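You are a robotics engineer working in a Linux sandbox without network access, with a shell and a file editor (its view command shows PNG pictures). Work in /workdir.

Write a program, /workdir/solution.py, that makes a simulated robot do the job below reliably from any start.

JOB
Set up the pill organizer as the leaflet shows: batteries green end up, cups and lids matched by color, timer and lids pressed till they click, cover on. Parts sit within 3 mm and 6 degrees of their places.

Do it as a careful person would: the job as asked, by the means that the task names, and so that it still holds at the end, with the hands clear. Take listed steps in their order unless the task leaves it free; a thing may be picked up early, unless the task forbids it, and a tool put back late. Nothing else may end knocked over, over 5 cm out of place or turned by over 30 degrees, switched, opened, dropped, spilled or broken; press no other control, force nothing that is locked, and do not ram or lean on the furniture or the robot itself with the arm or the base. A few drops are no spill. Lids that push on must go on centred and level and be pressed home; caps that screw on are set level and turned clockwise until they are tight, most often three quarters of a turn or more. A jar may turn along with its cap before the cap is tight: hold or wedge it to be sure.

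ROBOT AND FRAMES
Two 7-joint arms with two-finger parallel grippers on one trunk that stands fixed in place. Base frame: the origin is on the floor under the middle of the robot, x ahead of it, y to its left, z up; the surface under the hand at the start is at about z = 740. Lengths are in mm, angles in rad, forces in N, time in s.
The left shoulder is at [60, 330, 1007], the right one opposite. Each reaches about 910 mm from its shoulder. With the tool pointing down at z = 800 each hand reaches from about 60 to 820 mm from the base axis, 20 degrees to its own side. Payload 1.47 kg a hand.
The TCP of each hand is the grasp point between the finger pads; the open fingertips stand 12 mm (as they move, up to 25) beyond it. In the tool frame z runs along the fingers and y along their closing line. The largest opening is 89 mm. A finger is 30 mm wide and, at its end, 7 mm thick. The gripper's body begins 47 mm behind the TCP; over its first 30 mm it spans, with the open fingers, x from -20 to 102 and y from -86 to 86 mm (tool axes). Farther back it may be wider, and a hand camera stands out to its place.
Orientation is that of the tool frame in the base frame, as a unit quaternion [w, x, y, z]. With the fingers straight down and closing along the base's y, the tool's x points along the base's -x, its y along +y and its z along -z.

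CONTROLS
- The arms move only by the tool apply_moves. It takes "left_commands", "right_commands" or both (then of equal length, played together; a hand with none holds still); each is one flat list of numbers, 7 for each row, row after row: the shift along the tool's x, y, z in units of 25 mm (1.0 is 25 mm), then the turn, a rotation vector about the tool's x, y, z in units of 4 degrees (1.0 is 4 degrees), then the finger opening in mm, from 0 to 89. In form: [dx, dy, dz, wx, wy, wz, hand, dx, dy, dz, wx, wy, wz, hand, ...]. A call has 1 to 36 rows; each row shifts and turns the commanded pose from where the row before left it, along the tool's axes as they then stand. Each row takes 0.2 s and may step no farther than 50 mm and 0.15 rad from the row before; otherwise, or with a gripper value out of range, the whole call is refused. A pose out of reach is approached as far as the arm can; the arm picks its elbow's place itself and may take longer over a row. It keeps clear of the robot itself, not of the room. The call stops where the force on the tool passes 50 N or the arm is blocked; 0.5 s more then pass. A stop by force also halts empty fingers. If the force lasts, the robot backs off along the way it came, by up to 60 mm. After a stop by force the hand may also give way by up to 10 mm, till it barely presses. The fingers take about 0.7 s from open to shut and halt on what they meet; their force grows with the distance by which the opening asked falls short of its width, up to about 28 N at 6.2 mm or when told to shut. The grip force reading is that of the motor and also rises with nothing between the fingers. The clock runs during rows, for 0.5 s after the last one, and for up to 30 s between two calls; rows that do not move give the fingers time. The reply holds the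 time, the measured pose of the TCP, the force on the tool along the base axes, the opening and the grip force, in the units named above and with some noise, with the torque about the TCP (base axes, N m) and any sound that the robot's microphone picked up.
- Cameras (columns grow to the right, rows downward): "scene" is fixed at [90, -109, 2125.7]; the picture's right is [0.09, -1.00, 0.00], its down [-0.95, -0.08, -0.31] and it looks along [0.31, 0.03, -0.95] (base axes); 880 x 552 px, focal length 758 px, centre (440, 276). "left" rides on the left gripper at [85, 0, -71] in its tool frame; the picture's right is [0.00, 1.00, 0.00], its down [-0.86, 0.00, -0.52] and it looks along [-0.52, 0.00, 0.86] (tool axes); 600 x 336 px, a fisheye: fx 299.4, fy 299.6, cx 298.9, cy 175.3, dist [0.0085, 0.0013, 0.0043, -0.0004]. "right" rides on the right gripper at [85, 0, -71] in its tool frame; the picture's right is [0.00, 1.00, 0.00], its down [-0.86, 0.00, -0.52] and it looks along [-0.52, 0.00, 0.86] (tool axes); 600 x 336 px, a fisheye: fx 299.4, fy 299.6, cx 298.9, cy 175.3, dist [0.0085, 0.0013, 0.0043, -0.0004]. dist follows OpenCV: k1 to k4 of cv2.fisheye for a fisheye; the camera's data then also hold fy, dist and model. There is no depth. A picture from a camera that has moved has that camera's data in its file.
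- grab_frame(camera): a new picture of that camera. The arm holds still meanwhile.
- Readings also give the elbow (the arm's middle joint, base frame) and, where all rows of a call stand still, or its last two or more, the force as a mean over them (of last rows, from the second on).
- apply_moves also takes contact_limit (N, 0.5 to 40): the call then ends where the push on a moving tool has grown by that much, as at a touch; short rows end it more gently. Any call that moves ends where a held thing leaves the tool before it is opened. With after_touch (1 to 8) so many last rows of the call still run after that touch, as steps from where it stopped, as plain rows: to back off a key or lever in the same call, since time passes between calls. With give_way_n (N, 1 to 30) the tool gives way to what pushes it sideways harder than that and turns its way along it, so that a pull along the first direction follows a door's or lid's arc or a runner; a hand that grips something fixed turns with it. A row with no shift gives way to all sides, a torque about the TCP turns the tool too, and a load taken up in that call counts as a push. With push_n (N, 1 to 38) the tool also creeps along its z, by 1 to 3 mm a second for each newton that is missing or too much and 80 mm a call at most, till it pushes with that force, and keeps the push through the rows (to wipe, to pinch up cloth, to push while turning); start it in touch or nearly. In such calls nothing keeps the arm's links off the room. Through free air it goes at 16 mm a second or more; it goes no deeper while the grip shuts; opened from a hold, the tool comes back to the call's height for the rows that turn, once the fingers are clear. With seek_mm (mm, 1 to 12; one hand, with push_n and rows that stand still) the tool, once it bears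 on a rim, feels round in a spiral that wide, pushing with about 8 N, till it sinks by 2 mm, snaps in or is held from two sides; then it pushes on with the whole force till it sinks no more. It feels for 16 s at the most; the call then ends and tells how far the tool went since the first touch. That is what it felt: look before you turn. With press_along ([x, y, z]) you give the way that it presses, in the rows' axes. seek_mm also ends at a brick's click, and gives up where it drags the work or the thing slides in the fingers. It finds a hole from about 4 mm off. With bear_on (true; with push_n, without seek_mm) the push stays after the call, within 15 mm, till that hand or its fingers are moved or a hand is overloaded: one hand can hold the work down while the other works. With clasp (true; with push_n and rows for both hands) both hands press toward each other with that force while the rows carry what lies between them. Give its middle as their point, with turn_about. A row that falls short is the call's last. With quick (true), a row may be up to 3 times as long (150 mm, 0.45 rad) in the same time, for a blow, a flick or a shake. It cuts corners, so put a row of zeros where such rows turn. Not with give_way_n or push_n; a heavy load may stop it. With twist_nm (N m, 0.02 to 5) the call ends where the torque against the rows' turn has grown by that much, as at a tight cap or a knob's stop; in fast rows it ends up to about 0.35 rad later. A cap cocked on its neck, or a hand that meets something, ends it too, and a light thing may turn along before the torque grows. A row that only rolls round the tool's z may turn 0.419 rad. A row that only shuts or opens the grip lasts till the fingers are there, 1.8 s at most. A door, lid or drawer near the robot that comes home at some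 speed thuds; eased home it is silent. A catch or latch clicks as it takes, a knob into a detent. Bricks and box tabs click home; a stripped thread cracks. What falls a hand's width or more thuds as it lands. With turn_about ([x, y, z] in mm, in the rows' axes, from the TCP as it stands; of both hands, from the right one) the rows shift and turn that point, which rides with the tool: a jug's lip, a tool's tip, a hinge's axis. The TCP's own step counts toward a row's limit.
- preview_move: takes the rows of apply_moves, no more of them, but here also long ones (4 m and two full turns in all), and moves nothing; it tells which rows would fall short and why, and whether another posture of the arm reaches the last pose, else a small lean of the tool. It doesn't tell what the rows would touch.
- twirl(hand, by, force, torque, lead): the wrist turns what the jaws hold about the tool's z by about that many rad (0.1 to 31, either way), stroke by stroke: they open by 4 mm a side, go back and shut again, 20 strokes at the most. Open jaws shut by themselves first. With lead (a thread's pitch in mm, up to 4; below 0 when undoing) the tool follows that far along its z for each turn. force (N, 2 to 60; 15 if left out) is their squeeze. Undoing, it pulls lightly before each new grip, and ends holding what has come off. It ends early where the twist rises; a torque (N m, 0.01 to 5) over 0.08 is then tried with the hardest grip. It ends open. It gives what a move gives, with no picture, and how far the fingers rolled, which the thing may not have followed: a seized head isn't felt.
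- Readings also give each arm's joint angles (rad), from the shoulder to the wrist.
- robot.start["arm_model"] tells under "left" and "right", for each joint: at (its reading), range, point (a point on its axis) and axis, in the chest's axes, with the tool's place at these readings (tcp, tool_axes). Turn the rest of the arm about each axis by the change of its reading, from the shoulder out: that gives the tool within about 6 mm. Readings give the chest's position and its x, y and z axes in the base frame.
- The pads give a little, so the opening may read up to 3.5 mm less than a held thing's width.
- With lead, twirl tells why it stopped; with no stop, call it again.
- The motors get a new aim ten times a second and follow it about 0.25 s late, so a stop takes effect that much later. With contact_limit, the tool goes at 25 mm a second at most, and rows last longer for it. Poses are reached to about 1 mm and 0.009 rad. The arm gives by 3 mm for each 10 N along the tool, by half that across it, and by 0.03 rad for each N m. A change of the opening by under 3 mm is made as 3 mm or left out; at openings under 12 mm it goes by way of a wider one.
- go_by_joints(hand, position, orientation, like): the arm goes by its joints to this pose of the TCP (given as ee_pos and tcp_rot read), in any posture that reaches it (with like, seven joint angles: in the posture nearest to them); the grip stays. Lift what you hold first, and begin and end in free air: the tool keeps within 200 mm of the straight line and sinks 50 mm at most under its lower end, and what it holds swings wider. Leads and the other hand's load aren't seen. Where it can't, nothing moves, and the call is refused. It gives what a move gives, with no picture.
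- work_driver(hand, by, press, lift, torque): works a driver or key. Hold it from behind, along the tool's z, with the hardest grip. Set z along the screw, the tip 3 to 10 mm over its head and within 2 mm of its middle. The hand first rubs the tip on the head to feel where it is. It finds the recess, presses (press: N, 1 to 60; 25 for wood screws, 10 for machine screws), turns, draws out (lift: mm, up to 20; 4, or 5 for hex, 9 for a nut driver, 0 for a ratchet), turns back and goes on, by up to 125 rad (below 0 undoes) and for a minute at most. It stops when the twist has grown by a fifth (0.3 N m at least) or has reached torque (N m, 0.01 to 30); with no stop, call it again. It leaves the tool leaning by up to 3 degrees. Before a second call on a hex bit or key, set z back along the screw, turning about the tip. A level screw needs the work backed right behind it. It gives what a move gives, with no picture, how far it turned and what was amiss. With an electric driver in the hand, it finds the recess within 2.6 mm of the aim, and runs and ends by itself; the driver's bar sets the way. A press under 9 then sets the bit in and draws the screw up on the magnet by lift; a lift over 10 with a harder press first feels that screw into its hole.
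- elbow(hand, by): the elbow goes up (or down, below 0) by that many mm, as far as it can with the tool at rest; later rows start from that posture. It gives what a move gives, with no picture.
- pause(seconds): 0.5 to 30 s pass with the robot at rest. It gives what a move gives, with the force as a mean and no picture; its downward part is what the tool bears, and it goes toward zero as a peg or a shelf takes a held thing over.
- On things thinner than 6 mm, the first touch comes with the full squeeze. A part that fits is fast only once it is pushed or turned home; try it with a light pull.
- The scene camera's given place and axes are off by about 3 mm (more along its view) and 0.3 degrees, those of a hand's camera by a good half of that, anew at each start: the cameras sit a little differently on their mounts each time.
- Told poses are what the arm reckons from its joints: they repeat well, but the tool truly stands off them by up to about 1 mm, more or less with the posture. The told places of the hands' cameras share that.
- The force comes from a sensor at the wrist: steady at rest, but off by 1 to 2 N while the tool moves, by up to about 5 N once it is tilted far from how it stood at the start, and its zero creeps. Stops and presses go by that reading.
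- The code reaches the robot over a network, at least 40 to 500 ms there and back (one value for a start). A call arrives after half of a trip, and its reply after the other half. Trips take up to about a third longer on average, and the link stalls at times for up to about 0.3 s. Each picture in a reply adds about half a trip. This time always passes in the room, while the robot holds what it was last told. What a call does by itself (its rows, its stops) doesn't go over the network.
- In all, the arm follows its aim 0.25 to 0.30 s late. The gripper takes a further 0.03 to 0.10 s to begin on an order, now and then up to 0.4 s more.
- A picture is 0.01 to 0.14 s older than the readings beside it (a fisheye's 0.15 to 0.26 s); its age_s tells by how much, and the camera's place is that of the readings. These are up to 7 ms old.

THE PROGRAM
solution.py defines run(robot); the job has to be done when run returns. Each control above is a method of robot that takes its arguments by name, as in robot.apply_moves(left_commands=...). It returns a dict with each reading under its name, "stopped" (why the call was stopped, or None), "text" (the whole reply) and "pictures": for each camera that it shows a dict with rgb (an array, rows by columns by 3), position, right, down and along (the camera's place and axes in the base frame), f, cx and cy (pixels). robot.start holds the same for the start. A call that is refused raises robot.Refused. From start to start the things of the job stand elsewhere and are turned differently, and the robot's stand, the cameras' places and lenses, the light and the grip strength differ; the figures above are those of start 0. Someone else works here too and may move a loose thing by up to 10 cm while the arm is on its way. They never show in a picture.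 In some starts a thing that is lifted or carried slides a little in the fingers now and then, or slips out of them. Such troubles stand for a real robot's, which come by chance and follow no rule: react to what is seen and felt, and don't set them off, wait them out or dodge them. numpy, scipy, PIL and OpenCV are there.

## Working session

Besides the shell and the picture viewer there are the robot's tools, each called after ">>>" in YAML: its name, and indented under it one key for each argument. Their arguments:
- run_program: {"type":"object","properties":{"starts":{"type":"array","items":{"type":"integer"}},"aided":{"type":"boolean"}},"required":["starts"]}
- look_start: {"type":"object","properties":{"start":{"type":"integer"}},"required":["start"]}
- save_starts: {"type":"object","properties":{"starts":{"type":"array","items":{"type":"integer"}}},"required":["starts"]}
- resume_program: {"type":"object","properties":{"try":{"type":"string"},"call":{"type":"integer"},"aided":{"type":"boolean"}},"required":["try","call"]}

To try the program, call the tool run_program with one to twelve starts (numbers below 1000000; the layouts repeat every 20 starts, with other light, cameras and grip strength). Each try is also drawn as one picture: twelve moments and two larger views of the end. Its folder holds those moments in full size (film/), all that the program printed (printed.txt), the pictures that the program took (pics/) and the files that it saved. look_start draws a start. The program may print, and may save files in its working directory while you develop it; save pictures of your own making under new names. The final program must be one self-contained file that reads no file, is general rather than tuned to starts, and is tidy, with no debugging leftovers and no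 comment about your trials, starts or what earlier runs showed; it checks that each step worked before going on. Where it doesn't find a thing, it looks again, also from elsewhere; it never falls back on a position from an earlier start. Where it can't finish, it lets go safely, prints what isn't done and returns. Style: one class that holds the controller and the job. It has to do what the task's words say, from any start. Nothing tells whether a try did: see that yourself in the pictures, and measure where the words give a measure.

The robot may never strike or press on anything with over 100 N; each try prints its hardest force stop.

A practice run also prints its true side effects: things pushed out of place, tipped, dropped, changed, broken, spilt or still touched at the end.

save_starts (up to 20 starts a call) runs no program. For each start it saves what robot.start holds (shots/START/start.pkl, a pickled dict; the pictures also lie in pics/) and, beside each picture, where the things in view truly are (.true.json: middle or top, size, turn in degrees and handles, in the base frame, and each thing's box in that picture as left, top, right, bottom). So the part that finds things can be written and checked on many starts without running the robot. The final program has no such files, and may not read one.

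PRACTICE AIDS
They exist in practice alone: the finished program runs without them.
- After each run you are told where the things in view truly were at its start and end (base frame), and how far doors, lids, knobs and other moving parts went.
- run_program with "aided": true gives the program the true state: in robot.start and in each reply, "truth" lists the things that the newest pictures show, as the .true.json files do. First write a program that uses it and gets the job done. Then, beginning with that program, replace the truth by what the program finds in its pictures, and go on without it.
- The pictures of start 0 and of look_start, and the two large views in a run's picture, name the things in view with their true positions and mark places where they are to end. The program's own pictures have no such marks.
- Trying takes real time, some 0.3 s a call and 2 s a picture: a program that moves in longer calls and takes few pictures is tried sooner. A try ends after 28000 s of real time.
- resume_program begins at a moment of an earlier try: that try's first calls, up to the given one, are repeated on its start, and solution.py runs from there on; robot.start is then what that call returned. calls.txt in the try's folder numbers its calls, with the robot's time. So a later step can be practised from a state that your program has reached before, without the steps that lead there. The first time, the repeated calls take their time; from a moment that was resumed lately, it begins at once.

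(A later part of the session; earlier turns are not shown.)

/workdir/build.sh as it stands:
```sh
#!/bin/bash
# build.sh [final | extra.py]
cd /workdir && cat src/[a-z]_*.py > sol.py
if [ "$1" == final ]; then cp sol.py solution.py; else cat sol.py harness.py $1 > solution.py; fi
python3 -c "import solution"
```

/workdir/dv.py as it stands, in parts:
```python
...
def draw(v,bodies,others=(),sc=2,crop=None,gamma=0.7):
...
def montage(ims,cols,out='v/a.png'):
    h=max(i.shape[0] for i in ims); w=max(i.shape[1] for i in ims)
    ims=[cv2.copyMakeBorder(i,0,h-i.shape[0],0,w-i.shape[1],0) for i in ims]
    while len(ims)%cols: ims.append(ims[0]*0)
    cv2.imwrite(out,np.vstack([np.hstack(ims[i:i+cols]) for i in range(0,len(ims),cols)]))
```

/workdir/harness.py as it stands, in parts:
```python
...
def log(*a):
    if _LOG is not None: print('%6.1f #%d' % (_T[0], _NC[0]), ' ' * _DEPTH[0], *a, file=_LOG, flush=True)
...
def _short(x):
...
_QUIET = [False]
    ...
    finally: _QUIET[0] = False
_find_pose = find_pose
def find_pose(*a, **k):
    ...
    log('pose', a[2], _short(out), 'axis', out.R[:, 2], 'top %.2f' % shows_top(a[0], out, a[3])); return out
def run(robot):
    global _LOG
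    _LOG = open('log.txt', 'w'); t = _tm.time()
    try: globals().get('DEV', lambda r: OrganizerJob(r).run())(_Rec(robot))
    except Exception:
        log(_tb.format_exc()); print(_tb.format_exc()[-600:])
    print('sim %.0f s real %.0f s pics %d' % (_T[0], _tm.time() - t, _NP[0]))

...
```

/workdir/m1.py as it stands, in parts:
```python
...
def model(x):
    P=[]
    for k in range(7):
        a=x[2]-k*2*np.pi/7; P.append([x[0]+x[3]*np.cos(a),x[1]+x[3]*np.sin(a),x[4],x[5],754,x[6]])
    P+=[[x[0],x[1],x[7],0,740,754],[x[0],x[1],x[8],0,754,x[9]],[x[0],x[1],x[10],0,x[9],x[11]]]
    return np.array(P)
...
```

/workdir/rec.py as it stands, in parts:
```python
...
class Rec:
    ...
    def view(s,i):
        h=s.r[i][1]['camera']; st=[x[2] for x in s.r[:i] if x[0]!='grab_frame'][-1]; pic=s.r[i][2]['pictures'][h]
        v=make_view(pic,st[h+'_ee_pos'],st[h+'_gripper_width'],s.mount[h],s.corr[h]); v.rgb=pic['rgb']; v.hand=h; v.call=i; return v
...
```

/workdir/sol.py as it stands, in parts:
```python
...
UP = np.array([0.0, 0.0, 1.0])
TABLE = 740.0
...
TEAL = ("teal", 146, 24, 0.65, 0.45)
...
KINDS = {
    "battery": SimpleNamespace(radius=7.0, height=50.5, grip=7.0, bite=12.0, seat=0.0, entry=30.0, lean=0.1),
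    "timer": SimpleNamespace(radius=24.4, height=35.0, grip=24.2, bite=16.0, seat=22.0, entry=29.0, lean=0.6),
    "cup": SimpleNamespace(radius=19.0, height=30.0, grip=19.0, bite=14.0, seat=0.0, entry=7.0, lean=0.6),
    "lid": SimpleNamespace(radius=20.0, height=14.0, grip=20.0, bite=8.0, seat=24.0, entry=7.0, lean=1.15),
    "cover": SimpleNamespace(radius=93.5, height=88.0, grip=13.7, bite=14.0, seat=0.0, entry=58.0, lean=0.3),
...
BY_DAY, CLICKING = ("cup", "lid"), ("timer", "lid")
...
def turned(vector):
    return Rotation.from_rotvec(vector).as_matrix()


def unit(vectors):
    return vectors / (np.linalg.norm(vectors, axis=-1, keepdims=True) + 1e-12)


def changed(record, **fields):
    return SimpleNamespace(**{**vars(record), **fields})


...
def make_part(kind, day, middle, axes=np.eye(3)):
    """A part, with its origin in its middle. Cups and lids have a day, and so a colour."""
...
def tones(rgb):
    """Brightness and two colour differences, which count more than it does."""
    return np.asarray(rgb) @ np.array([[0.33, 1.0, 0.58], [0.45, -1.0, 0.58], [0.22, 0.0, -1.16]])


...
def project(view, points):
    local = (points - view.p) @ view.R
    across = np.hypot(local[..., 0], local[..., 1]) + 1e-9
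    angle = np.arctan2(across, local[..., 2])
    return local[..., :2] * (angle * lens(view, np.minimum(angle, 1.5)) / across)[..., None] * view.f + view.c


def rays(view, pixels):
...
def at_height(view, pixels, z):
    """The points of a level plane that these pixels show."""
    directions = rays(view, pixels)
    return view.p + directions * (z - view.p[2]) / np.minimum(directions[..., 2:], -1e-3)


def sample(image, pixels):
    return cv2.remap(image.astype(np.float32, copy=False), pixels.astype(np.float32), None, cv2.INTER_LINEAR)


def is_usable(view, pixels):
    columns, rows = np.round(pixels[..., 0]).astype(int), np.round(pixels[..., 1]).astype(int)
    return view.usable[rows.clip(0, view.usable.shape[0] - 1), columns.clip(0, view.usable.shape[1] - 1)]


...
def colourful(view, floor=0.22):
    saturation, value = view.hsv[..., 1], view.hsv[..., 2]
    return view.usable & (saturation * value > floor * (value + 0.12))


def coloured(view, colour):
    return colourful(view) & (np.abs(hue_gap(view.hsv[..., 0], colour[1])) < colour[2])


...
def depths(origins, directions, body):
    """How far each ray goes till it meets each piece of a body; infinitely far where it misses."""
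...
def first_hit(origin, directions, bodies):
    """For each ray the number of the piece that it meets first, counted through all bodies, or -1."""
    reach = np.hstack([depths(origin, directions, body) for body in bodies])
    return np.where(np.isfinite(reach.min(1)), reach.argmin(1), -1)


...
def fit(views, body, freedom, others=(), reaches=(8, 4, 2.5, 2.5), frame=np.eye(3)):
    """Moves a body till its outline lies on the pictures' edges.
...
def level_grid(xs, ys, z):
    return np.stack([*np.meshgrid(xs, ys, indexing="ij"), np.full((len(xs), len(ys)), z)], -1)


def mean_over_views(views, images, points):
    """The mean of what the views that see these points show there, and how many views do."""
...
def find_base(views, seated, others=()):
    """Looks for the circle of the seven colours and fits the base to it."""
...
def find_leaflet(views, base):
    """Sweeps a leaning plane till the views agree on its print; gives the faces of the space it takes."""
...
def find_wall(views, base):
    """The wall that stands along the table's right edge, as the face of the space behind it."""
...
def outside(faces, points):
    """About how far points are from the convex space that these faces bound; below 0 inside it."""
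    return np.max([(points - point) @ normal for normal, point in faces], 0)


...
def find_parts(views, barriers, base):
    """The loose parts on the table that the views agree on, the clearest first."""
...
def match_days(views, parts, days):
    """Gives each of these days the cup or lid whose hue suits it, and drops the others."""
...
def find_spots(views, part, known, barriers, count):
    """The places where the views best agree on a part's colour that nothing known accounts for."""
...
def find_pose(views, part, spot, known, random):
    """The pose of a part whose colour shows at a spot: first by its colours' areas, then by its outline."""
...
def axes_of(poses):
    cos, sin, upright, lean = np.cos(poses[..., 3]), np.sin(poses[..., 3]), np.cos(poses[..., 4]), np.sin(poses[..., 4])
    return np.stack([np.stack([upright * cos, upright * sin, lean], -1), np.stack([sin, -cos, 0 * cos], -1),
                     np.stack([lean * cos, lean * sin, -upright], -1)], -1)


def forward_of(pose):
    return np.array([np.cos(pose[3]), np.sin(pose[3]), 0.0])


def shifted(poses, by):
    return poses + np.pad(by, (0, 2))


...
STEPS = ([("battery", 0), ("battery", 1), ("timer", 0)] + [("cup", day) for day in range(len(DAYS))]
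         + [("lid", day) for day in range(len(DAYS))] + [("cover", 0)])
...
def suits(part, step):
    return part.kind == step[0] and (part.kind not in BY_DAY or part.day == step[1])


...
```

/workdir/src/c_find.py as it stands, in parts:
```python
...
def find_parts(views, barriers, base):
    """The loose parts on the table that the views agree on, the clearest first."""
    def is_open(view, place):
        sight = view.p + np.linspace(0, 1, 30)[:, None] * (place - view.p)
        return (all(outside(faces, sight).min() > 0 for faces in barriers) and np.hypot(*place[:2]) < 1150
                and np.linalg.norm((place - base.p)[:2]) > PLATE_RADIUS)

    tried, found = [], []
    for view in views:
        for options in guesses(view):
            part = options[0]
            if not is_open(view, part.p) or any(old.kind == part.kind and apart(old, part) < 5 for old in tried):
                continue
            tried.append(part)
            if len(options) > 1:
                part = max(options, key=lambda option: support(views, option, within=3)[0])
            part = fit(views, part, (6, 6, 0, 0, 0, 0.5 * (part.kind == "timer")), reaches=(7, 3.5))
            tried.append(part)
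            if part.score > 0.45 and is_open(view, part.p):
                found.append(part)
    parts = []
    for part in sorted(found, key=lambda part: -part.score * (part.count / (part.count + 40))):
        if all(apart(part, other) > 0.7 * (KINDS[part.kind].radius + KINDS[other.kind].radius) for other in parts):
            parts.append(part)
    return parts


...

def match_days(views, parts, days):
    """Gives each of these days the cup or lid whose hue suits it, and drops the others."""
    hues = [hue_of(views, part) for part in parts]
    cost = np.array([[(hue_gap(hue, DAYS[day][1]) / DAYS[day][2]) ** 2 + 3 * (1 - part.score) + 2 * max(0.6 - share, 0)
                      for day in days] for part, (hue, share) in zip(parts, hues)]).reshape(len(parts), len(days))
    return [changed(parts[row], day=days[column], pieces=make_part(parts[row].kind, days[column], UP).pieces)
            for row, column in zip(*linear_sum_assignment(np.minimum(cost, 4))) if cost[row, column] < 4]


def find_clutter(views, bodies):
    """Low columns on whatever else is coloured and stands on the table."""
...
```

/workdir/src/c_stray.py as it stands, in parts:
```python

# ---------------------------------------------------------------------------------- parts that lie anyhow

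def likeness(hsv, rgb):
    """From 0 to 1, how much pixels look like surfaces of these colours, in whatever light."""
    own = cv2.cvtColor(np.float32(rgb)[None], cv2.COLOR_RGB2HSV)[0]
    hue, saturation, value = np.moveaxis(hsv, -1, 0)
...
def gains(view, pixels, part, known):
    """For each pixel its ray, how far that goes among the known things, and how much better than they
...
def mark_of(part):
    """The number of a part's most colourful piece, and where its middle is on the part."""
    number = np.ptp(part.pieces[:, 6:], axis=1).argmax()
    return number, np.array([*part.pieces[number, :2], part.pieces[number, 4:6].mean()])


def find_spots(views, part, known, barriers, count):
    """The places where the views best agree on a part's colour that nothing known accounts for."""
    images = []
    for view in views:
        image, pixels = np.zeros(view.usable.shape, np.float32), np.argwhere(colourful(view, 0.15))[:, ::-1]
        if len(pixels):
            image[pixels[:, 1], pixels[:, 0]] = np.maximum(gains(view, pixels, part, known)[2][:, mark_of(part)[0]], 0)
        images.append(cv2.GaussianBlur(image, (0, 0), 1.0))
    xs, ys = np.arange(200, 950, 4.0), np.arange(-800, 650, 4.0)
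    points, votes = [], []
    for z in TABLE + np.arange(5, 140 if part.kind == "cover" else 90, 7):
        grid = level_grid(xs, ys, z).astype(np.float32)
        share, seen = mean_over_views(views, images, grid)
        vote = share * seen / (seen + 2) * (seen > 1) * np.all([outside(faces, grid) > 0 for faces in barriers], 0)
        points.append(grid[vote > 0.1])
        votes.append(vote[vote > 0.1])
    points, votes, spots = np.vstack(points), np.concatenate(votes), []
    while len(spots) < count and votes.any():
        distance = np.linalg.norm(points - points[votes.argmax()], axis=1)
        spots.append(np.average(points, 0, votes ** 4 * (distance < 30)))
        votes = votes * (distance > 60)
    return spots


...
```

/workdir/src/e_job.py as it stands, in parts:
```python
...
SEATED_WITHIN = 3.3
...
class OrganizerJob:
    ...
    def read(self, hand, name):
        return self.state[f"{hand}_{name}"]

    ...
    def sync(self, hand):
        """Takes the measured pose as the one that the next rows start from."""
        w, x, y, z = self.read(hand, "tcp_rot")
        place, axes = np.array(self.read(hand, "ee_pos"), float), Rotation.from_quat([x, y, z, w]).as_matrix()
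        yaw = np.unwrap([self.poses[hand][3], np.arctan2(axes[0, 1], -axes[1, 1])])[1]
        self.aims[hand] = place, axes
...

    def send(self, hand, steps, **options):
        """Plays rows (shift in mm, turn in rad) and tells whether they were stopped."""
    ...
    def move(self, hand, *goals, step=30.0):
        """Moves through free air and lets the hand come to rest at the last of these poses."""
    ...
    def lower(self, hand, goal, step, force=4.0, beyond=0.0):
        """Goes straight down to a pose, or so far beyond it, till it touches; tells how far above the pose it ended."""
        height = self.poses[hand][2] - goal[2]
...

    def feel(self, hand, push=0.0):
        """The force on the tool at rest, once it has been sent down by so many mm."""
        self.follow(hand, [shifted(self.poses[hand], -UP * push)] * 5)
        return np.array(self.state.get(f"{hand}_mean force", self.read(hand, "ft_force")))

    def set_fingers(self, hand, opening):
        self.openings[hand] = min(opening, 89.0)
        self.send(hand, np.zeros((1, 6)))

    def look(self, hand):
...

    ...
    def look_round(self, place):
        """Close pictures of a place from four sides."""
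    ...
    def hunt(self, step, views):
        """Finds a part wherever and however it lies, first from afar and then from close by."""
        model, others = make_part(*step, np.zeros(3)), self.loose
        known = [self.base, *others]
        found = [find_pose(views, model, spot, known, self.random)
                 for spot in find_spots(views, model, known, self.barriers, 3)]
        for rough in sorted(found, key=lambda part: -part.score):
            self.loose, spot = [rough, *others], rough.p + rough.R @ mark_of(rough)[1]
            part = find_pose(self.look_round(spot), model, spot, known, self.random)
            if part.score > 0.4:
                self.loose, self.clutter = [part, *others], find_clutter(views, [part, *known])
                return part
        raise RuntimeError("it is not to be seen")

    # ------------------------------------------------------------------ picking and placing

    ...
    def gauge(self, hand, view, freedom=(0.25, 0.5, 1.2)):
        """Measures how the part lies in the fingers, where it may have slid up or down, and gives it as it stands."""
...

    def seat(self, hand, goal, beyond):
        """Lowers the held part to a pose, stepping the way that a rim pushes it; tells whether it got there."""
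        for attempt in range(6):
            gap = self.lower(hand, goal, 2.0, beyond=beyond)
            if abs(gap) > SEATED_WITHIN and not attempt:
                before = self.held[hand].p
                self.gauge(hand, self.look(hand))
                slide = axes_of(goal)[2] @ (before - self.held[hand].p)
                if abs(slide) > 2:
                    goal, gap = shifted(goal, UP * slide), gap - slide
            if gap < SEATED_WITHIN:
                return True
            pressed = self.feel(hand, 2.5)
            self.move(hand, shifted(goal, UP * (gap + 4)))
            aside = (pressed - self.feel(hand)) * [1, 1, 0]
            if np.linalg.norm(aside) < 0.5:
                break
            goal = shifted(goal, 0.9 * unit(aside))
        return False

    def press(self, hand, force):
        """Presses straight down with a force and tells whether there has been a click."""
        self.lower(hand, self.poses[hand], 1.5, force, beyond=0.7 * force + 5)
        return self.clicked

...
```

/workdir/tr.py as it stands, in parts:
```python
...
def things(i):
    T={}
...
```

```bash
cd /workdir && python3 - <<'E'
p='src/e_job.py'; s=open(p).read()
a=s.index('    def feel(self'); b=s.index('    def set_fingers')
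s=s[:a]+'''    def wiggle_down(self, hand):
        self.send(hand, np.zeros((2, 6)), push_n=10, seek_mm=2, press_along=(-UP @ self.aims[hand][1]).tolist())
        self.sync(hand)

'''+s[b:]
a=s.index('    def seat(self'); b=s.index('    def press(self')
s=s[:a]+'''    def seat(self, hand, goal, beyond):
        """Lowers the held part to a pose, and tries round it if it meets a rim; tells whether it got there."""
        gap = self.lower(hand, goal, 2.0, beyond=beyond)
        if abs(gap) > SEATED_WITHIN:
            before = self.held[hand].p
            self.gauge(hand, self.look(hand))
            slide = axes_of(goal)[2] @ (before - self.held[hand].p)
            if abs(slide) > 2:
                goal, gap = shifted(goal, UP * slide), gap - slide
        if gap > SEATED_WITHIN and self.held[hand].kind == "timer":
            self.wiggle_down(hand)
            return self.poses[hand][2] - goal[2] < 5.5
        for attempt in range(6):
            if gap > SEATED_WITHIN:
                aim = shifted(goal, turned(UP * 2.4 * attempt) @ forward_of(goal) * -(0.9 + 0.15 * attempt))
                self.move(hand, shifted(aim, UP * (gap + 4)))
                gap = self.lower(hand, aim, 1.5, beyond=min(beyond, 5))
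        return gap <= SEATED_WITHIN

'''+s[b:]
open(p,'w').write(s)
E
./build.sh; for r in 2 8; do python3 summ.py 013_start$r | tail -6 | cut -c1-100,600-; grep -E "left the|pose |< hunt|plan_rescue" runs/013_start$r/log.txt | sed 's/ j \[[^]]*\]//' | cut -c1-220; done;  python3 summ.py 013_start9 | cut -c1-130 | head -9
```

```text
#861 R tim0 plan_put_down [388.76 -33.15 780.68 -0.84 0. ]
#887 tim0 l t0 h0.8,0.2,23.4/.73 !!'it slipped out of the fingers')
#896 R tim0 !!'it is not to be seen')
#919 R tim0 !!'it is not to be seen')
#941 R tim0 !!'it is not to be seen')
#963 R tim0 !!'it is not to be seen')
1812.5 #896     . apply l 12  [528.3, -56.6, 859.5] w 0.0 F [0.0, -0.7, -0.2] ['stopped in row 9 (left hand): the held thing left the tool; the comman']
#972 R tim0 plan_put_down [434.62 38.56 787.83 0.78 0.09]
#999 tim0 l t0 h0.8,0.0,23.5/.86 h0.8,0.2,23.3/.86 y-27 L4(-0.5,0.3,7.5) h1.0,0.5,23.3/.65 L4(-0.3,0
#1051 R tim0 plan_put_down [464.68 41.73 781.62 -0.62 0. ] !!'it slipped out of the fingers')
#1052 R tim0 !!'it is not to be seen')
#1074 R tim0 | timer0[882.52 94.54 805.94] l71.5 s0.47/210 axis [-0.18 0.93 0.32] top 1.00 | timer0[
#1104 tim0 plan_rescue (left, [870.13 95.19 818.56 -0.02 0.96], 60.80, timer0[-3.55 0. 28.02 !!'the 
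1881.9 #1052     . apply l 17  [465.4, 42.0, 845.8] w 0.0 F [-0.7, 0.2, 0.3] ['stopped in row 14 (left hand): the held thing left the tool; the comma']
1961.0 #1096    pose [890.9  110.94 821.94] timer0[882.52  94.54 805.94] l71.5 s0.47/210 axis [-0.18  0.93  0.32] top 1.00
1961.0 #1096    pose [568.63 295.44 775.84] timer0[558.89 269.88 764.45] l9.7 s0.16/401 axis [ 0.04 -0.16  0.99] top 1.00
1961.0 #1096    pose [564.   233.73 821.68] timer0[534.44 241.85 809.2 ] l14.0 s0.13/375 axis [-0.04 -0.24  0.97] top 1.00
2006.2 #1104    pose [891.32 110.13 815.62] timer0[891.04  94.7  799.57] l10.1 s0.52/499 axis [-0.13  0.12  0.98] top 1.00
2006.2 #1104   < hunt timer0[891.04  94.7  799.57] l10.1 s0.52/499
2006.2 #1104    > plan_rescue (timer0[891.04  94.7  799.57] l10.1 s0.52/499)
2006.2 #1104    < plan_rescue (left, [870.13  95.19 818.56  -0.02   0.96], 60.80, timer0[-3.55  0.   28.02] l132.7 s0.52/499)
== 013_start9

#38 bat0 r t0 h-0.3,0.0,38.7/.78 h-0.4,-0.2,38.9/.71 y18 L4(0.6,0.5,27.7) h-0.4,-0.2,39.4/.67 NOT h-0.5,-0.1,39.1/.72 y18 L4(-0.1,
#61 bat1 l t10 h-5.0,0.1,38.8/.66 h-5.0,0.1,39.0/.71 y-85 L4(-0.4,0.9,-0.1) I.57/0.3
#78 tim0 !!'it is not to be seen')
#78 R tim0
#102 tim0 r t-5 h2.8,-0.0,23.9/.84 h2.8,-0.4,24.1/.85 y19 L4(1.1,0.3,7.5) h2.8,-0.3,24.0/.87 L4(-0.3,-0.5,7.5) L4(0.0,-0.1,8.1) L4
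#186 R tim0 plan_put_down [ 359.62 -126.1 782.38 0.6 -0.09]
#213 tim0 l t10 !!'it is not where it was')
```

View /workdir/runs/013_start2/film.png

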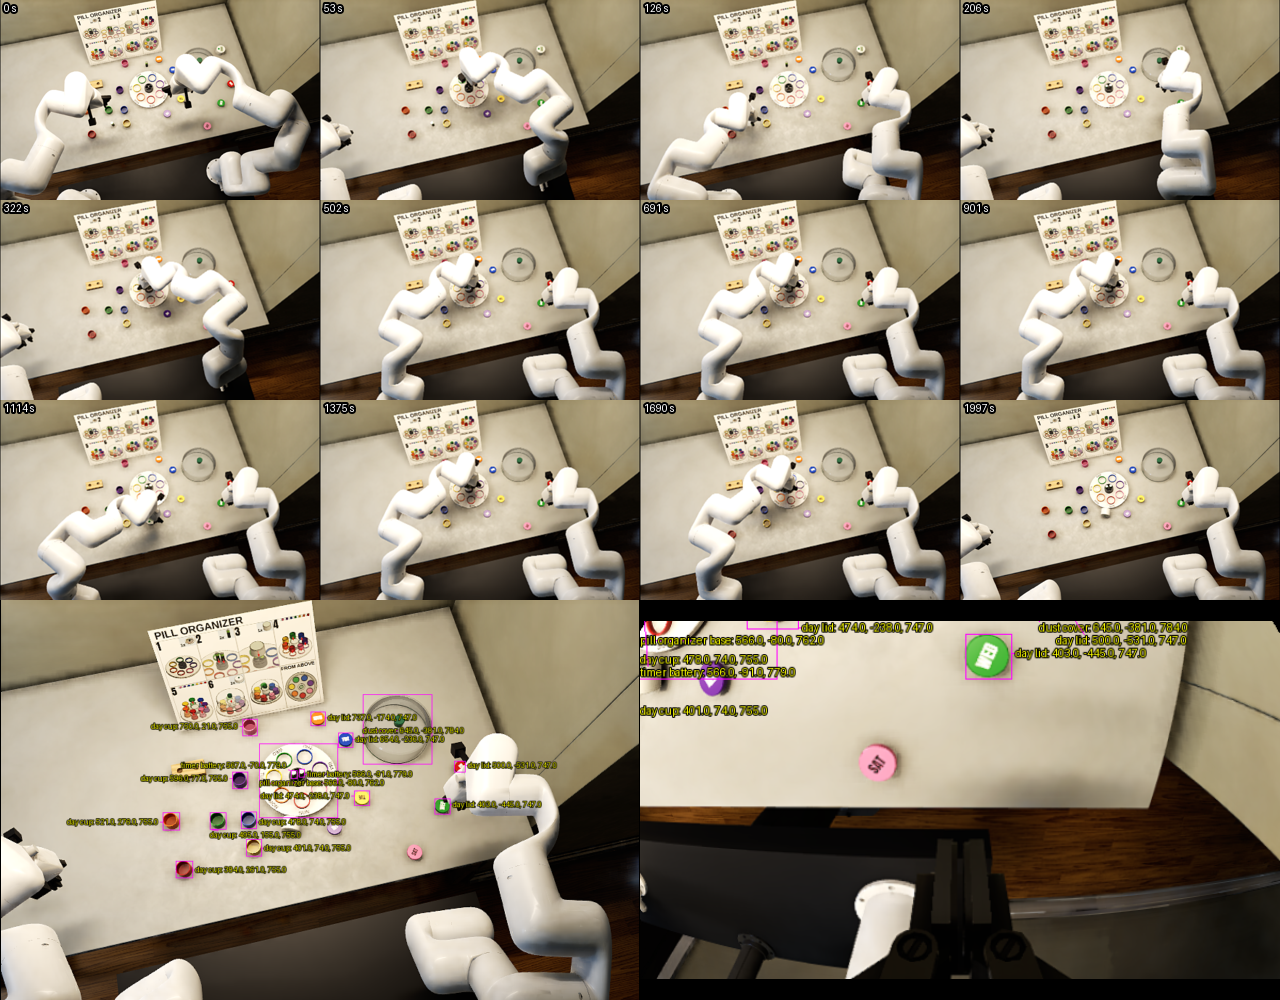

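```bash
cd /workdir && python3 - <<'E'
from rec import *
ims=[]
for run,c0,q in (('013_start2',896,(480,-55,770)),('013_start8',1052,(465,42,760))):
    R=Rec(run); cs=[c for c in R.pics if c>c0][:8]; q=np.array(q,float)
    for c in cs:
        v=R.view(c); ims.append(draw(v,[],sc=1.6,crop=(q,60)))
montage(ims,8)
E
```

```text
(no output)
```

View /workdir/v/a.png

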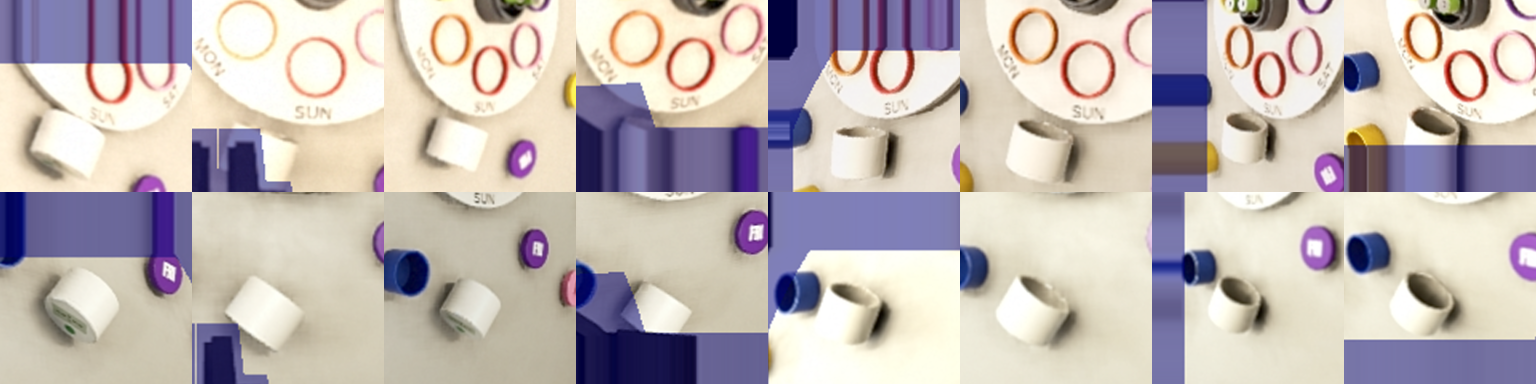

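```bash
cd /workdir && cat > cases.py <<'E'
from rec import *
import os
CASES=[('011_start1',168,('cup',0)),('011_start1',306,('cup',4)),('011_start4',338,('lid',4)),('011_start12',316,('lid',4)),('011_start12',285,('lid',4)),('011_start11',269,('lid',0)),('011_start7',399,('lid',6)),('011_start7',131,('timer',0)),('010_start16',49,('battery',0)),('013_start2',896,('timer',0)),('013_start8',1052,('timer',0))]
def load(run,c,step):
    f=f'v/case_{run}_{c}.pkl'
    if os.path.exists(f): return pickle.load(open(f,'rb'))
    C=pickle.load(open('v/picks.pkl','rb'))[1]; R=Rec(run,C.get(run))
    vs=[R.view(k) for k in R.pics if k>c][:8]
    before=[l for l in R.log.split('\n') if re.match(r'\s*\S+ #(\d+)',l) and int(re.match(r'\s*\S+ #(\d+)',l)[1])<c]
    seated=[(m[1],int(m[2])) for l in before for m in [re.search(r'> inspect \(\w+, \((\w+), (\d)',l)] if m]
    base=find_base(vs,seated); first=[R.view(k) for k in R.pics[:8]]; b0=find_base(first,[]); bars=[find_leaflet(first,b0),find_wall(first,b0)]
    parts=find_parts(vs,bars,base); loose=[]
    for kind in KINDS:
        alike=[p for p in parts if p.kind==kind]; missing=[i for n,i in STEPS if n==kind and (n,i) not in seated]
        loose+=match_days(vs,alike,missing) if kind in BY_DAY else alike[:len(missing)]
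    out=vs,base,bars,[p for p in loose if not suits(p,step) or step[0]=='battery']
    pickle.dump(out,open(f,'wb')); return out
E
cat > t20.py <<'E'
from cases import *
ims=[]; rnd=np.random.default_rng(0)
for run,c,step in CASES[:9]:
    vs,base,bars,loose=load(run,c,step); t=time.time(); model=make_part(*step,np.zeros(3)); known=[base,*loose]
    spots=find_spots(vs,model,known,bars,3); t1=time.time()-t
    found=[find_pose(vs,model,s,known,rnd) for s in spots]
    print(run,c,step,'t %.0f %.0f'%(t1,time.time()-t),*['%s %s s%.2f/%d g%.0f |'%(p.p.round(),p.R[:,2],p.score,p.count,getattr(p,'gain',0)) for p in found],flush=True)
    if found:
        p=max(found,key=lambda p:p.score)
        for v in sorted(vs,key=lambda v:np.linalg.norm(v.p-p.p)+1000*(not is_usable(v,project(v,p.p))))[:2]: ims.append(draw(v,[p],known,sc=2.5,crop=(p.p,50)))
montage(ims,6)
E
timeout 570 python3 t20.py
```

```text
011_start1 168 ('cup', 0) t 2 13 [484. -49. 767.] [-0.    0.01  1.  ] s0.92/170 g1292 | [777. -56. 787.] [-0.9  -0.08 -0.42] s0.47/298 g-56 | [757. 167. 781.] [ 0.92 -0.23  0.31] s0.37/283 g63 |
011_start1 306 ('cup', 4) t 2 8 [608. -84. 769.] [-0.03  0.1  -0.99] s0.84/102 g599 | [610. -80. 771.] [ 0.11  0.47 -0.87] s0.58/144 g233 | [633. -30. 799.] [ 0.89 -0.4  -0.23] s0.16/256 g-644 |
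011_start4 338 ('lid', 4) t 1 10 [ 614. -130.  790.] [-0.44  0.17  0.88] s0.92/223 g957 | [ 852. -246.  815.] [-0.76 -0.03 -0.65] s0.48/121 g-46 | [ 629. -147.  735.] [ 0.76 -0.22  0.61] s0.44/26 g0 |
011_start12 316 ('lid', 4) t 1 13 [ 503. -122.  795.] [ 0.2  -0.98  0.09] s0.90/187 g736 | [784. -28. 804.] [ 0.47  0.75 -0.47] s0.61/132 g-30 | [ 502. -138.  781.] [ 0.61 -0.79 -0.04] s0.36/199 g287 |
011_start12 285 ('lid', 4) t 1 8 [ 496. -225.  749.] [-0.01 -0.01  1.  ] s0.89/291 g807 | [794.  -4. 821.] [-0.88  0.06 -0.47] s0.34/192 g-103 | [ 809. -213.  815.] [-0.85  0.18 -0.5 ] s0.38/126 g-57 |
011_start11 269 ('lid', 0) t 1 12 [ 503. -351.  753.] [-0.22  0.1  -0.97] s0.87/230 g621 | [758. -18. 772.] [ 0.87 -0.25  0.42] s0.48/268 g-74 | [772.  86. 789.] [ 0.95 -0.31  0.02] s0.50/204 g52 |
011_start7 399 ('lid', 6) t 1 12 [ 340. -150.  748.] [-0.07  0.01  1.  ] s0.91/229 g767 | [773. 205. 799.] [ 0.38 -0.77 -0.52] s0.55/127 g-14 | [782.  21. 788.] [0.86 0.28 0.43] s0.57/246 g-26 |
011_start7 131 ('timer', 0) t 1 1
010_start16 49 ('battery', 0) t 1 13 [ 601. -213.  766.] [-0.76  0.61  0.21] s0.85/417 g175 | [694. 193. 766.] [ 0.01 -0.01  1.  ] s0.98/375 g67 | [ 589. -254.  822.] [-0.14  0.64  0.75] s0.27/254 g-82 |
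```

View /workdir/v/a.png

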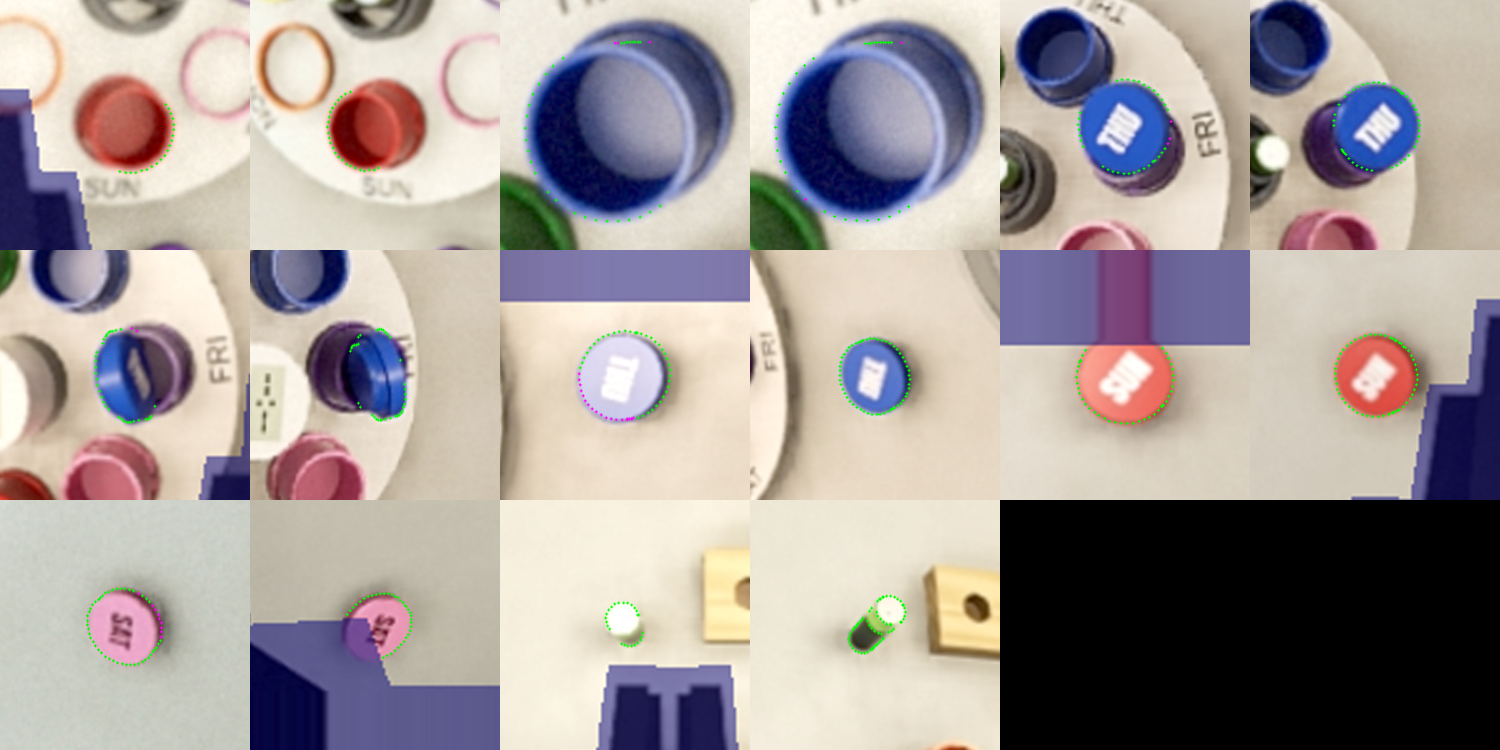

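```bash
cd /workdir && cat > t21.py <<'E'
from cases import *
def find_rims(views, part, corner, size, barriers, count):
    """The poses within a box at which both rims of a part best lie on edges between colourless things."""
    cell, images = 3.0, []
    for view in views:
        slope = np.hypot(*np.gradient(cv2.GaussianBlur(view.tones[..., 0], (0, 0), 0.8)))
        ridges = np.clip((slope - cv2.GaussianBlur(slope, (0, 0), 3)) / 0.006, -0.3, 1)
        images.append(cv2.GaussianBlur(ridges * cv2.erode(np.float32(~colourful(view)), np.ones((5, 5))), (0, 0), 1.0))
    xs, ys, zs = (start + np.arange(0, length, cell) for start, length in zip(corner, size))
    layers = []
    for z in zs:
        grid = level_grid(xs, ys, z).astype(np.float32)
        share, seen = mean_over_views(views, images, grid)
        layers.append(np.float32(share * seen / (seen + 2) * np.all([outside(faces, grid) > 8 for faces in barriers], 0)))
    votes, margin = np.stack(layers, -1), 10
    votes = np.pad(votes, [(0, 0), (0, 0), (5, 0)])
    _, _, radius, _, low, high = part.pieces[0, :6]
    rims = np.array([(radius * np.cos(a), radius * np.sin(a), z) for a in np.arange(20) * np.pi / 10 for z in (low, high)])
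    turns = [turned(UP * yaw) @ turned([0, lean, 0]) for lean in np.linspace(0, np.pi / 2, 7)
             for yaw in np.linspace(0, 2 * np.pi, int(1 + 24 * np.sin(lean)), endpoint=False)]
    shape = np.array(votes.shape) - 2 * margin
    best, which = np.zeros(shape, np.float32), np.zeros(shape, int)
    for number, axes in enumerate(turns):
        total = sum(votes[i:i + shape[0], j:j + shape[1], k:k + shape[2]]
                    for i, j, k in np.round(rims @ axes.T / cell).astype(int) + margin)
        which[total > best] = number
        best = np.maximum(best, total)
    found = []
    for _ in range(count):
        i, j, k = np.unravel_index(best.argmax(), shape)
        found.append(changed(part, p=corner + cell * (np.array([i, j, k - 5]) + margin), R=turns[which[i, j, k]], vote=best[i,j,k]/40))
        best[max(i - 4, 0):i + 5, max(j - 4, 0):j + 5, max(k - 4, 0):k + 5] = 0
    return found
ims=[]
for run,c,step in CASES[9:]:
    vs,base,bars,loose=load(run,c,step); t=time.time(); model=make_part(*step,np.zeros(3)); known=[base,*loose]
    model.pieces=model.pieces[:1]
    found=find_rims(vs,model,np.array([200,-800,TABLE]),(750,1400,120),bars,10); t1=time.time()-t
    fits=[fit(vs,p,(4,4,4,.2,.2,.2),known,(5,3,2.5)) for p in found]
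    print(run,c,'t %.0f %.0f'%(t1,time.time()-t))
    for p in fits: print('  %s %s v%.2f s%.2f/%d'%(p.p.round(),p.R[:,2],p.vote,p.score,p.count))
    p=max(fits,key=lambda p:p.score)
    for v in vs: ims.append(draw(v,[p],known,sc=2,crop=(p.p,48)))
montage(ims,8)
E
timeout 570 python3 t21.py
```

```text
013_start2 896 t 31 33
  [566. -83. 763.] [-0.03 -0.49  0.87] v0.20 s0.04/19
  [ 788. -134.  782.] [0.89 0.03 0.45] v0.20 s0.51/246
  [437. -35. 765.] [-0.94  0.34  0.02] v0.19 s0.75/552
  [ 784. -109.  786.] [ 0.91 -0.02  0.4 ] v0.18 s0.39/261
  [572. -78. 777.] [-0.1  -0.48  0.87] v0.18 s0.58/90
  [786. -95. 785.] [ 0.9  -0.01  0.43] v0.17 s0.44/261
  [791. -59. 776.] [0.89 0.02 0.45] v0.17 s0.57/259
  [ 778. -120.  799.] [0.91 0.07 0.41] v0.17 s0.33/283
  [ 789. -146.  781.] [0.89 0.   0.46] v0.16 s0.56/248
  [759. -83. 816.] [ 0.79 -0.06  0.61] v0.16 s0.33/271
013_start8 1052 t 32 34
  [448.  60. 766.] [ 0.81 -0.59 -0.  ] v0.25 s0.79/650
  [648.  35. 770.] [-0.06 -0.15  0.99] v0.18 s0.44/26
  [ 815. -444.  772.] [ 0.11 -0.79  0.6 ] v0.18 s0.53/85
  [ 824. -454.  756.] [ 0.14 -0.82  0.55] v0.16 s0.50/88
  [448.  52. 765.] [0.11 0.99 0.01] v0.15 s0.33/664
  [836. -60. 794.] [ 0.78 -0.05  0.63] v0.15 s0.49/197
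  [650.  35. 763.] [0.17 0.34 0.92] v0.15 s0.49/31
  [ 822. -412.  807.] [ 0.35 -0.65  0.68] v0.15 s0.37/81
  [827.  73. 809.] [ 0.79 -0.02  0.61] v0.15 s0.41/177
  [ 725. -337.  769.] [ 0.9  -0.19  0.38] v0.15 s0.49/205
```

```bash
cd /workdir && python3 - <<'E'
p='src/c_stray.py'; s=open(p).read()
a=s.index('def find_spots')
s=s[:a]+'''def votes_in(views, images, box, barriers):
    """What the views agree to show at each point of a box. Pixels that show the leaflet or the wall don't vote."""
    for view, image in zip(views, images):
        pixels = level_grid(np.arange(image.shape[0]), np.arange(image.shape[1]), 0)[..., 1::-1]
        image *= np.all([outside(faces, at_height(view, pixels, TABLE + 10)) > 0 for faces in barriers], 0)
    layers = []
    for layer in np.moveaxis(box, 2, 0):
        share, seen = mean_over_views(views, images, layer)
        layers.append(np.float32(share * seen / (seen + 2) * (seen > 1)))
    return np.stack(layers, 2)


def find_spots(views, part, known, box, barriers, count):
    """The places where the views best agree on a part's colour that nothing known accounts for."""
    images = []
    for view in views:
        image, pixels = np.zeros(view.usable.shape, np.float32), np.argwhere(colourful(view, 0.15))[:, ::-1]
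        if len(pixels):
            image[pixels[:, 1], pixels[:, 0]] = np.maximum(gains(view, pixels, part, known)[2][:, mark_of(part)[0]], 0)
        images.append(cv2.GaussianBlur(image, (0, 0), 1.0))
    votes = votes_in(views, images, box, barriers)
    points, votes, spots = box[votes > 0.1], votes[votes > 0.1], []
    while len(spots) < count and votes.any():
        distance = np.linalg.norm(points - points[votes.argmax()], axis=1)
        spots.append(np.average(points, 0, votes ** 4 * (distance < 30)))
        votes = votes * (distance > 60)
    return spots


def poses_by_colour(views, part, spot, known, random):
    """Rough poses in which a part explains the colours round a spot."""
    tables = []
    for view in views:
        size = 62 * view.f[0] / np.linalg.norm(spot - view.p)
        offsets = np.linspace(-size, size, 50 if len(views) > 4 else 70)
        pixels = np.round(project(view, spot) + level_grid(offsets, offsets, 0)[..., :2].reshape(-1, 2)).astype(int)
        pixels = pixels[is_usable(view, pixels)]
        if len(pixels):
            tables.append((np.tile(view.p, (len(pixels), 1)), *gains(view, pixels, part, known)))
    origins, directions, limits, gain = (np.concatenate(column) for column in zip(*tables))
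    mark = mark_of(part)[1]

    def posed(place, axes):
        body = changed(part, p=place - axes @ mark, R=axes, place=place)
        reach = depths(origins, directions, body)
        hit = np.flatnonzero(reach.min(1) < limits)
        body.gain = gain[hit, reach[hit].argmin(1)].sum()
        return body

    def improved(body):
        for spread in np.geomspace(1, 0.12, 60):
            other = posed(body.place + random.normal(0, 4 * spread, 3), turned(random.normal(0, 0.3 * spread, 3)) @ body.R)
            body = other if other.gain > body.gain else body
        return body

    def best(bodies, count):
        return sorted(bodies, key=lambda body: -body.gain)[:count]

    turns = Rotation.from_quat(random.normal(size=(200, 4))).as_matrix()
    bodies = best(map(improved, best([posed(spot + random.normal(0, 3, 3), axes) for axes in turns], 12)), 5)
    return [body for body in bodies if body.gain > 0.7 * bodies[0].gain]


def poses_by_rims(views, part, box, barriers, count):
    """Rough poses in which both rims of a pale part lie on edges between colourless things."""
    images = []
    for view in views:
        slope = np.hypot(*np.gradient(cv2.GaussianBlur(view.tones[..., 0], (0, 0), 0.8)))
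        ridges = np.clip((slope - cv2.GaussianBlur(slope, (0, 0), 3)) / 0.006, -0.3, 1)
        images.append(cv2.GaussianBlur(ridges * cv2.erode(np.float32(~colourful(view)), np.ones((5, 5))), (0, 0), 1.0))
    votes, (_, _, radius, _, low, high) = votes_in(views, images, box, barriers), part.pieces[0, :6]
    rims = np.array([(radius * np.cos(a), radius * np.sin(a), z) for a in np.arange(20) * np.pi / 10 for z in (low, high)])
    turns = [turned(UP * yaw) @ turned([0, lean, 0]) for lean in np.linspace(0, np.pi / 2, 7)
             for yaw in np.linspace(0, 2 * np.pi, int(1 + 24 * np.sin(lean)), endpoint=False)]
    votes, middles = np.pad(votes, [(10, 10), (10, 10), (5, 0)]), box[:, :, 5:-10]
    (rows, columns, layers), best, which = middles.shape[:3], 0, 0
    for number, axes in enumerate(turns):
        total = sum(votes[i:i + rows, j:j + columns, k:k + layers]
                    for i, j, k in np.round(rims @ axes.T / CELL).astype(int) + 10)
        best, which = np.maximum(best, total), np.where(total > best, np.uint8(number), np.uint8(which))
    poses = []
    for _ in range(count):
        peak = np.unravel_index(best.argmax(), best.shape)
        poses.append(changed(part, p=middles[peak].astype(float), R=turns[which[peak]], pieces=part.pieces[:1]))
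        best[tuple(slice(max(index - 4, 0), index + 5) for index in peak)] = 0
    return poses


def flipped(part):
    """A part with its first piece turned end for end."""
    return changed(part, p=part.p + part.R[:, 2] * part.pieces[0, 4:6].sum(), R=part.R * [1, -1, -1])


def shows_top(views, part, known):
    """Above 0 if the end of a part that is taken for its top looks like it, or the other end does not.

    A cup's top is open, a lid's bears a word and the timer's a dot, while their other ends are plain.
    """
    radius = {"cup": 17.3, "lid": 12.0, "timer": 20.0}[part.kind]
    turns = np.arange(300)
    disc = radius * np.sqrt(turns / 300)[:, None] * np.stack([np.cos(2.4 * turns), np.sin(2.4 * turns), 0 * turns], 1)
    verdict = 0.0
    for view, (side, z) in itertools.product(views, ((1, part.pieces[:, 5].max()), (-1, part.pieces[:, 4].min()))):
        pixels = project(view, part.p + (disc + z * UP) @ part.R.T)
        facing = side * part.R[:, 2] @ unit(view.p - part.p)
        pixels = pixels[is_usable(view, pixels) & (first_hit(view.p, rays(view, pixels), [part, *known]) < len(part.pieces))]
        if facing > 0.25 and len(pixels) > 100:
            image = coloured(view, TEAL) if part.kind == "timer" else np.log(view.tones[..., 0].clip(0) + 0.08)
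            contrast = np.ptp(np.percentile(sample(image, pixels[None]), (3, 97)))
            verdict += side * facing * len(pixels) / 300 * np.clip(contrast - 0.25, -0.25, 0.25)
    return verdict


def find_strays(views, part, known, barriers, random, near=None):
    """The poses in which the views may show a part, anywhere on the table or near a place; the best first."""
    middle, half = ((575, -75), (375, 725)) if near is None else (near, (54, 54))
    xs, ys = (np.arange(middle[k] - half[k], middle[k] + half[k], CELL) for k in (0, 1))
    heights = TABLE + np.arange(0, 150 if part.kind == "cover" else 115, CELL)
    box = np.stack([level_grid(xs, ys, z).astype(np.float32) for z in heights], 2)
    if part.kind == "timer":
        groups = [[pose] for pose in poses_by_rims(views, part, box, barriers, 20 if near is None else 8)]
    else:
        groups = [poses_by_colour(views, part, spot, known, random)
                  for spot in find_spots(views, part, known, box[:, :, 1::2], barriers, 3 if near is None else 1)]
    found = []
    for poses in filter(None, groups):
        poses += [flipped(pose) for pose in poses if part.kind == "lid"]
        best = max((fit(views, pose, (4, 4, 4, 0.2, 0.2, 0.2), known, (8, 5, 3, 2.5)) for pose in poses), key=merit)
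        if part.kind in ("cup", "lid", "timer") and shows_top(views, best, known) < 0 or part.kind == "cover" and best.R[2, 2] < 0:
            best = fit(views, flipped(best), (3, 3, 3, 0.15, 0.15, 0.15), known, (6, 4, 2.5))
        if all(outside(faces, best.p) > 5 for faces in barriers):
            found.append(with_dot(views, best) if part.kind == "timer" else best)
    return sorted(found, key=merit, reverse=True)


def merit(part):
    return part.score * part.count / (part.count + 40)


def with_dot(views, timer):
    """The timer, turned round its axis till its dot is where the views show one."""
    whole = make_part("timer", 0, timer.p)
    turns = np.array([timer.R @ turned(UP * roll) for roll in np.arange(36) * np.pi / 18])
    share, _ = mean_over_views(views, [coloured(view, TEAL) for view in views], (timer.p + turns @ mark_of(whole)[1])[None])
    return changed(timer, pieces=whole.pieces, R=turns[(share[0] + np.roll(share[0], 1) + np.roll(share[0], -1)).argmax()])
'''
s=s.replace('''# ---------------------------------------------------------------------------------- parts that lie anyhow
''','''# ---------------------------------------------------------------------------------- parts that lie anyhow

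CELL = 3.0

''')
open(p,'w').write(s)
p='src/e_job.py'; s=open(p).read()
a=s.index('        found = [find_pose'); b=s.index('        raise RuntimeError("it is not to be seen")\n\n    # ---')
s=s[:a]+'''        for rough in find_strays(views, model, known, self.barriers, self.random)[:2]:
            self.loose, place = [rough, *others], rough.p + rough.R @ mark_of(rough)[1] * (rough.kind == "cover")
            for part in find_strays(self.look_round(place), model, known, self.barriers, self.random, place):
                if part.score > 0.58:
                    self.loose, self.clutter = [part, *others], find_clutter(views, [part, *known])
                    return part
'''+s[b:]
open(p,'w').write(s)
p='harness.py'; s=open(p).read()
a=s.index('_find_pose = '); b=s.index('def run(robot):')
s=s[:a]+'''_find_strays = find_strays
def find_strays(*a, **k):
    _QUIET[0] = True
    try: out = _find_strays(*a, **k)
    finally: _QUIET[0] = False
    for o in out[:2]: log('pose', '[%d]' % len(a[0]), _short(o), 'axis', o.R[:, 2], 'top %.2f' % (shows_top(a[0], o, a[2]) if o.kind in ('cup', 'lid', 'timer') else 0))
    return out
'''+s[b:]
open(p,'w').write(s)
p='src/c_find.py'; s=open(p).read()
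s=s.replace("key=lambda part: -part.score * (part.count / (part.count + 40))):","key=merit, reverse=True):")
s=s.replace('''def match_days(''','''def merit(part):
    return part.score * part.count / (part.count + 40)


def match_days(''')
open(p,'w').write(s)
p='src/c_stray.py'; s=open(p).read()
s=s.replace('''def merit(part):
    return part.score * part.count / (part.count + 40)


''','')
open(p,'w').write(s)
E
./build.sh; cat > t20.py <<'E'
from cases import *
ims=[]; rnd=np.random.default_rng(0)
for run,c,step in CASES:
    vs,base,bars,loose=load(run,c,step); t=time.time(); model=make_part(*step,np.zeros(3)); known=[base,*loose]
    found=find_strays(vs,model,known,bars,rnd)
    print(run,c,step,'t %.0f'%(time.time()-t),*['%s %s s%.2f/%d top %.2f |'%(p.p.round(),p.R[:,2],p.score,p.count,shows_top(vs,p,known) if p.kind!='battery' else 0) for p in found[:3]],flush=True)
E
timeout 570 python3 t20.py
```

```text
011_start1 168 ('cup', 0) t 10 [419. 313. 754.] [ 0.03 -0.04  1.  ] s0.96/194 top 0.49 | [484. -49. 767.] [0.01 0.01 1.  ] s0.92/167 top 1.17 | [950. -25. 779.] [-0.38 -0.91  0.16] s0.63/142 top 0.20 |
011_start1 306 ('cup', 4) t 7 [608. -87. 782.] [-0.09 -0.59  0.8 ] s0.68/159 top 0.73 | [608. -85. 777.] [-0.12 -0.66  0.74] s0.53/172 top 0.71 | [676.  20. 867.] [-0.5   0.81  0.32] s0.00/5 top 0.00 |
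011_start4 338 ('lid', 4) t 13 [ 614. -130.  792.] [-0.31  0.35  0.89] s0.89/238 top 1.12 | [615. -95. 735.] [-0.06  0.81  0.58] s0.00/0 top 0.00 |
011_start12 316 ('lid', 4) t 14 [ 503. -125.  796.] [-0.21  0.95 -0.25] s0.82/190 top 0.07 |
011_start12 285 ('lid', 4) t 15 [ 496. -225.  750.] [-0.   -0.02  1.  ] s0.90/290 top 0.68 |
011_start11 269 ('lid', 0) t 12 [ 503. -350.  749.] [ 0.13 -0.12  0.98] s0.82/227 top 0.97 | [ 256. -444.  796.] [-0.49 -0.53 -0.69] s0.27/78 top 0.04 |
011_start7 399 ('lid', 6) t 13 [ 340. -150.  748.] [-0.06  0.01  1.  ] s0.91/229 top 0.80 |
011_start7 131 ('timer', 0) t 50 [204. -53. 767.] [-0.47 -0.    0.88] s0.56/210 top 0.00 | [208. -92. 769.] [-0.46 -0.01  0.89] s0.53/255 top 0.00 | [215. -46. 772.] [-0.49  0.    0.87] s0.56/172 top 0.00 |
010_start16 49 ('battery', 0) t 17 [ 601. -213.  766.] [-0.76  0.61  0.21] s0.86/407 top 0.00 |
013_start2 896 ('timer', 0) t 43 [437. -35. 765.] [-0.94  0.34  0.02] s0.75/552 top 0.31 | [ 794. -155.  772.] [ 0.88 -0.02  0.47] s0.65/246 top 0.00 | [ 794. -127.  771.] [0.9  0.02 0.44] s0.62/270 top 0.00 |
013_start8 1052 ('timer', 0) t 38 [447.  61. 766.] [-0.8   0.6   0.01] s0.79/650 top 0.27 | [447.  58. 765.] [-0.27 -0.91 -0.32] s0.47/651 top 0.43 | [647.  27. 780.] [ 0.16  0.76 -0.63] s0.58/117 top 0.74 |
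```

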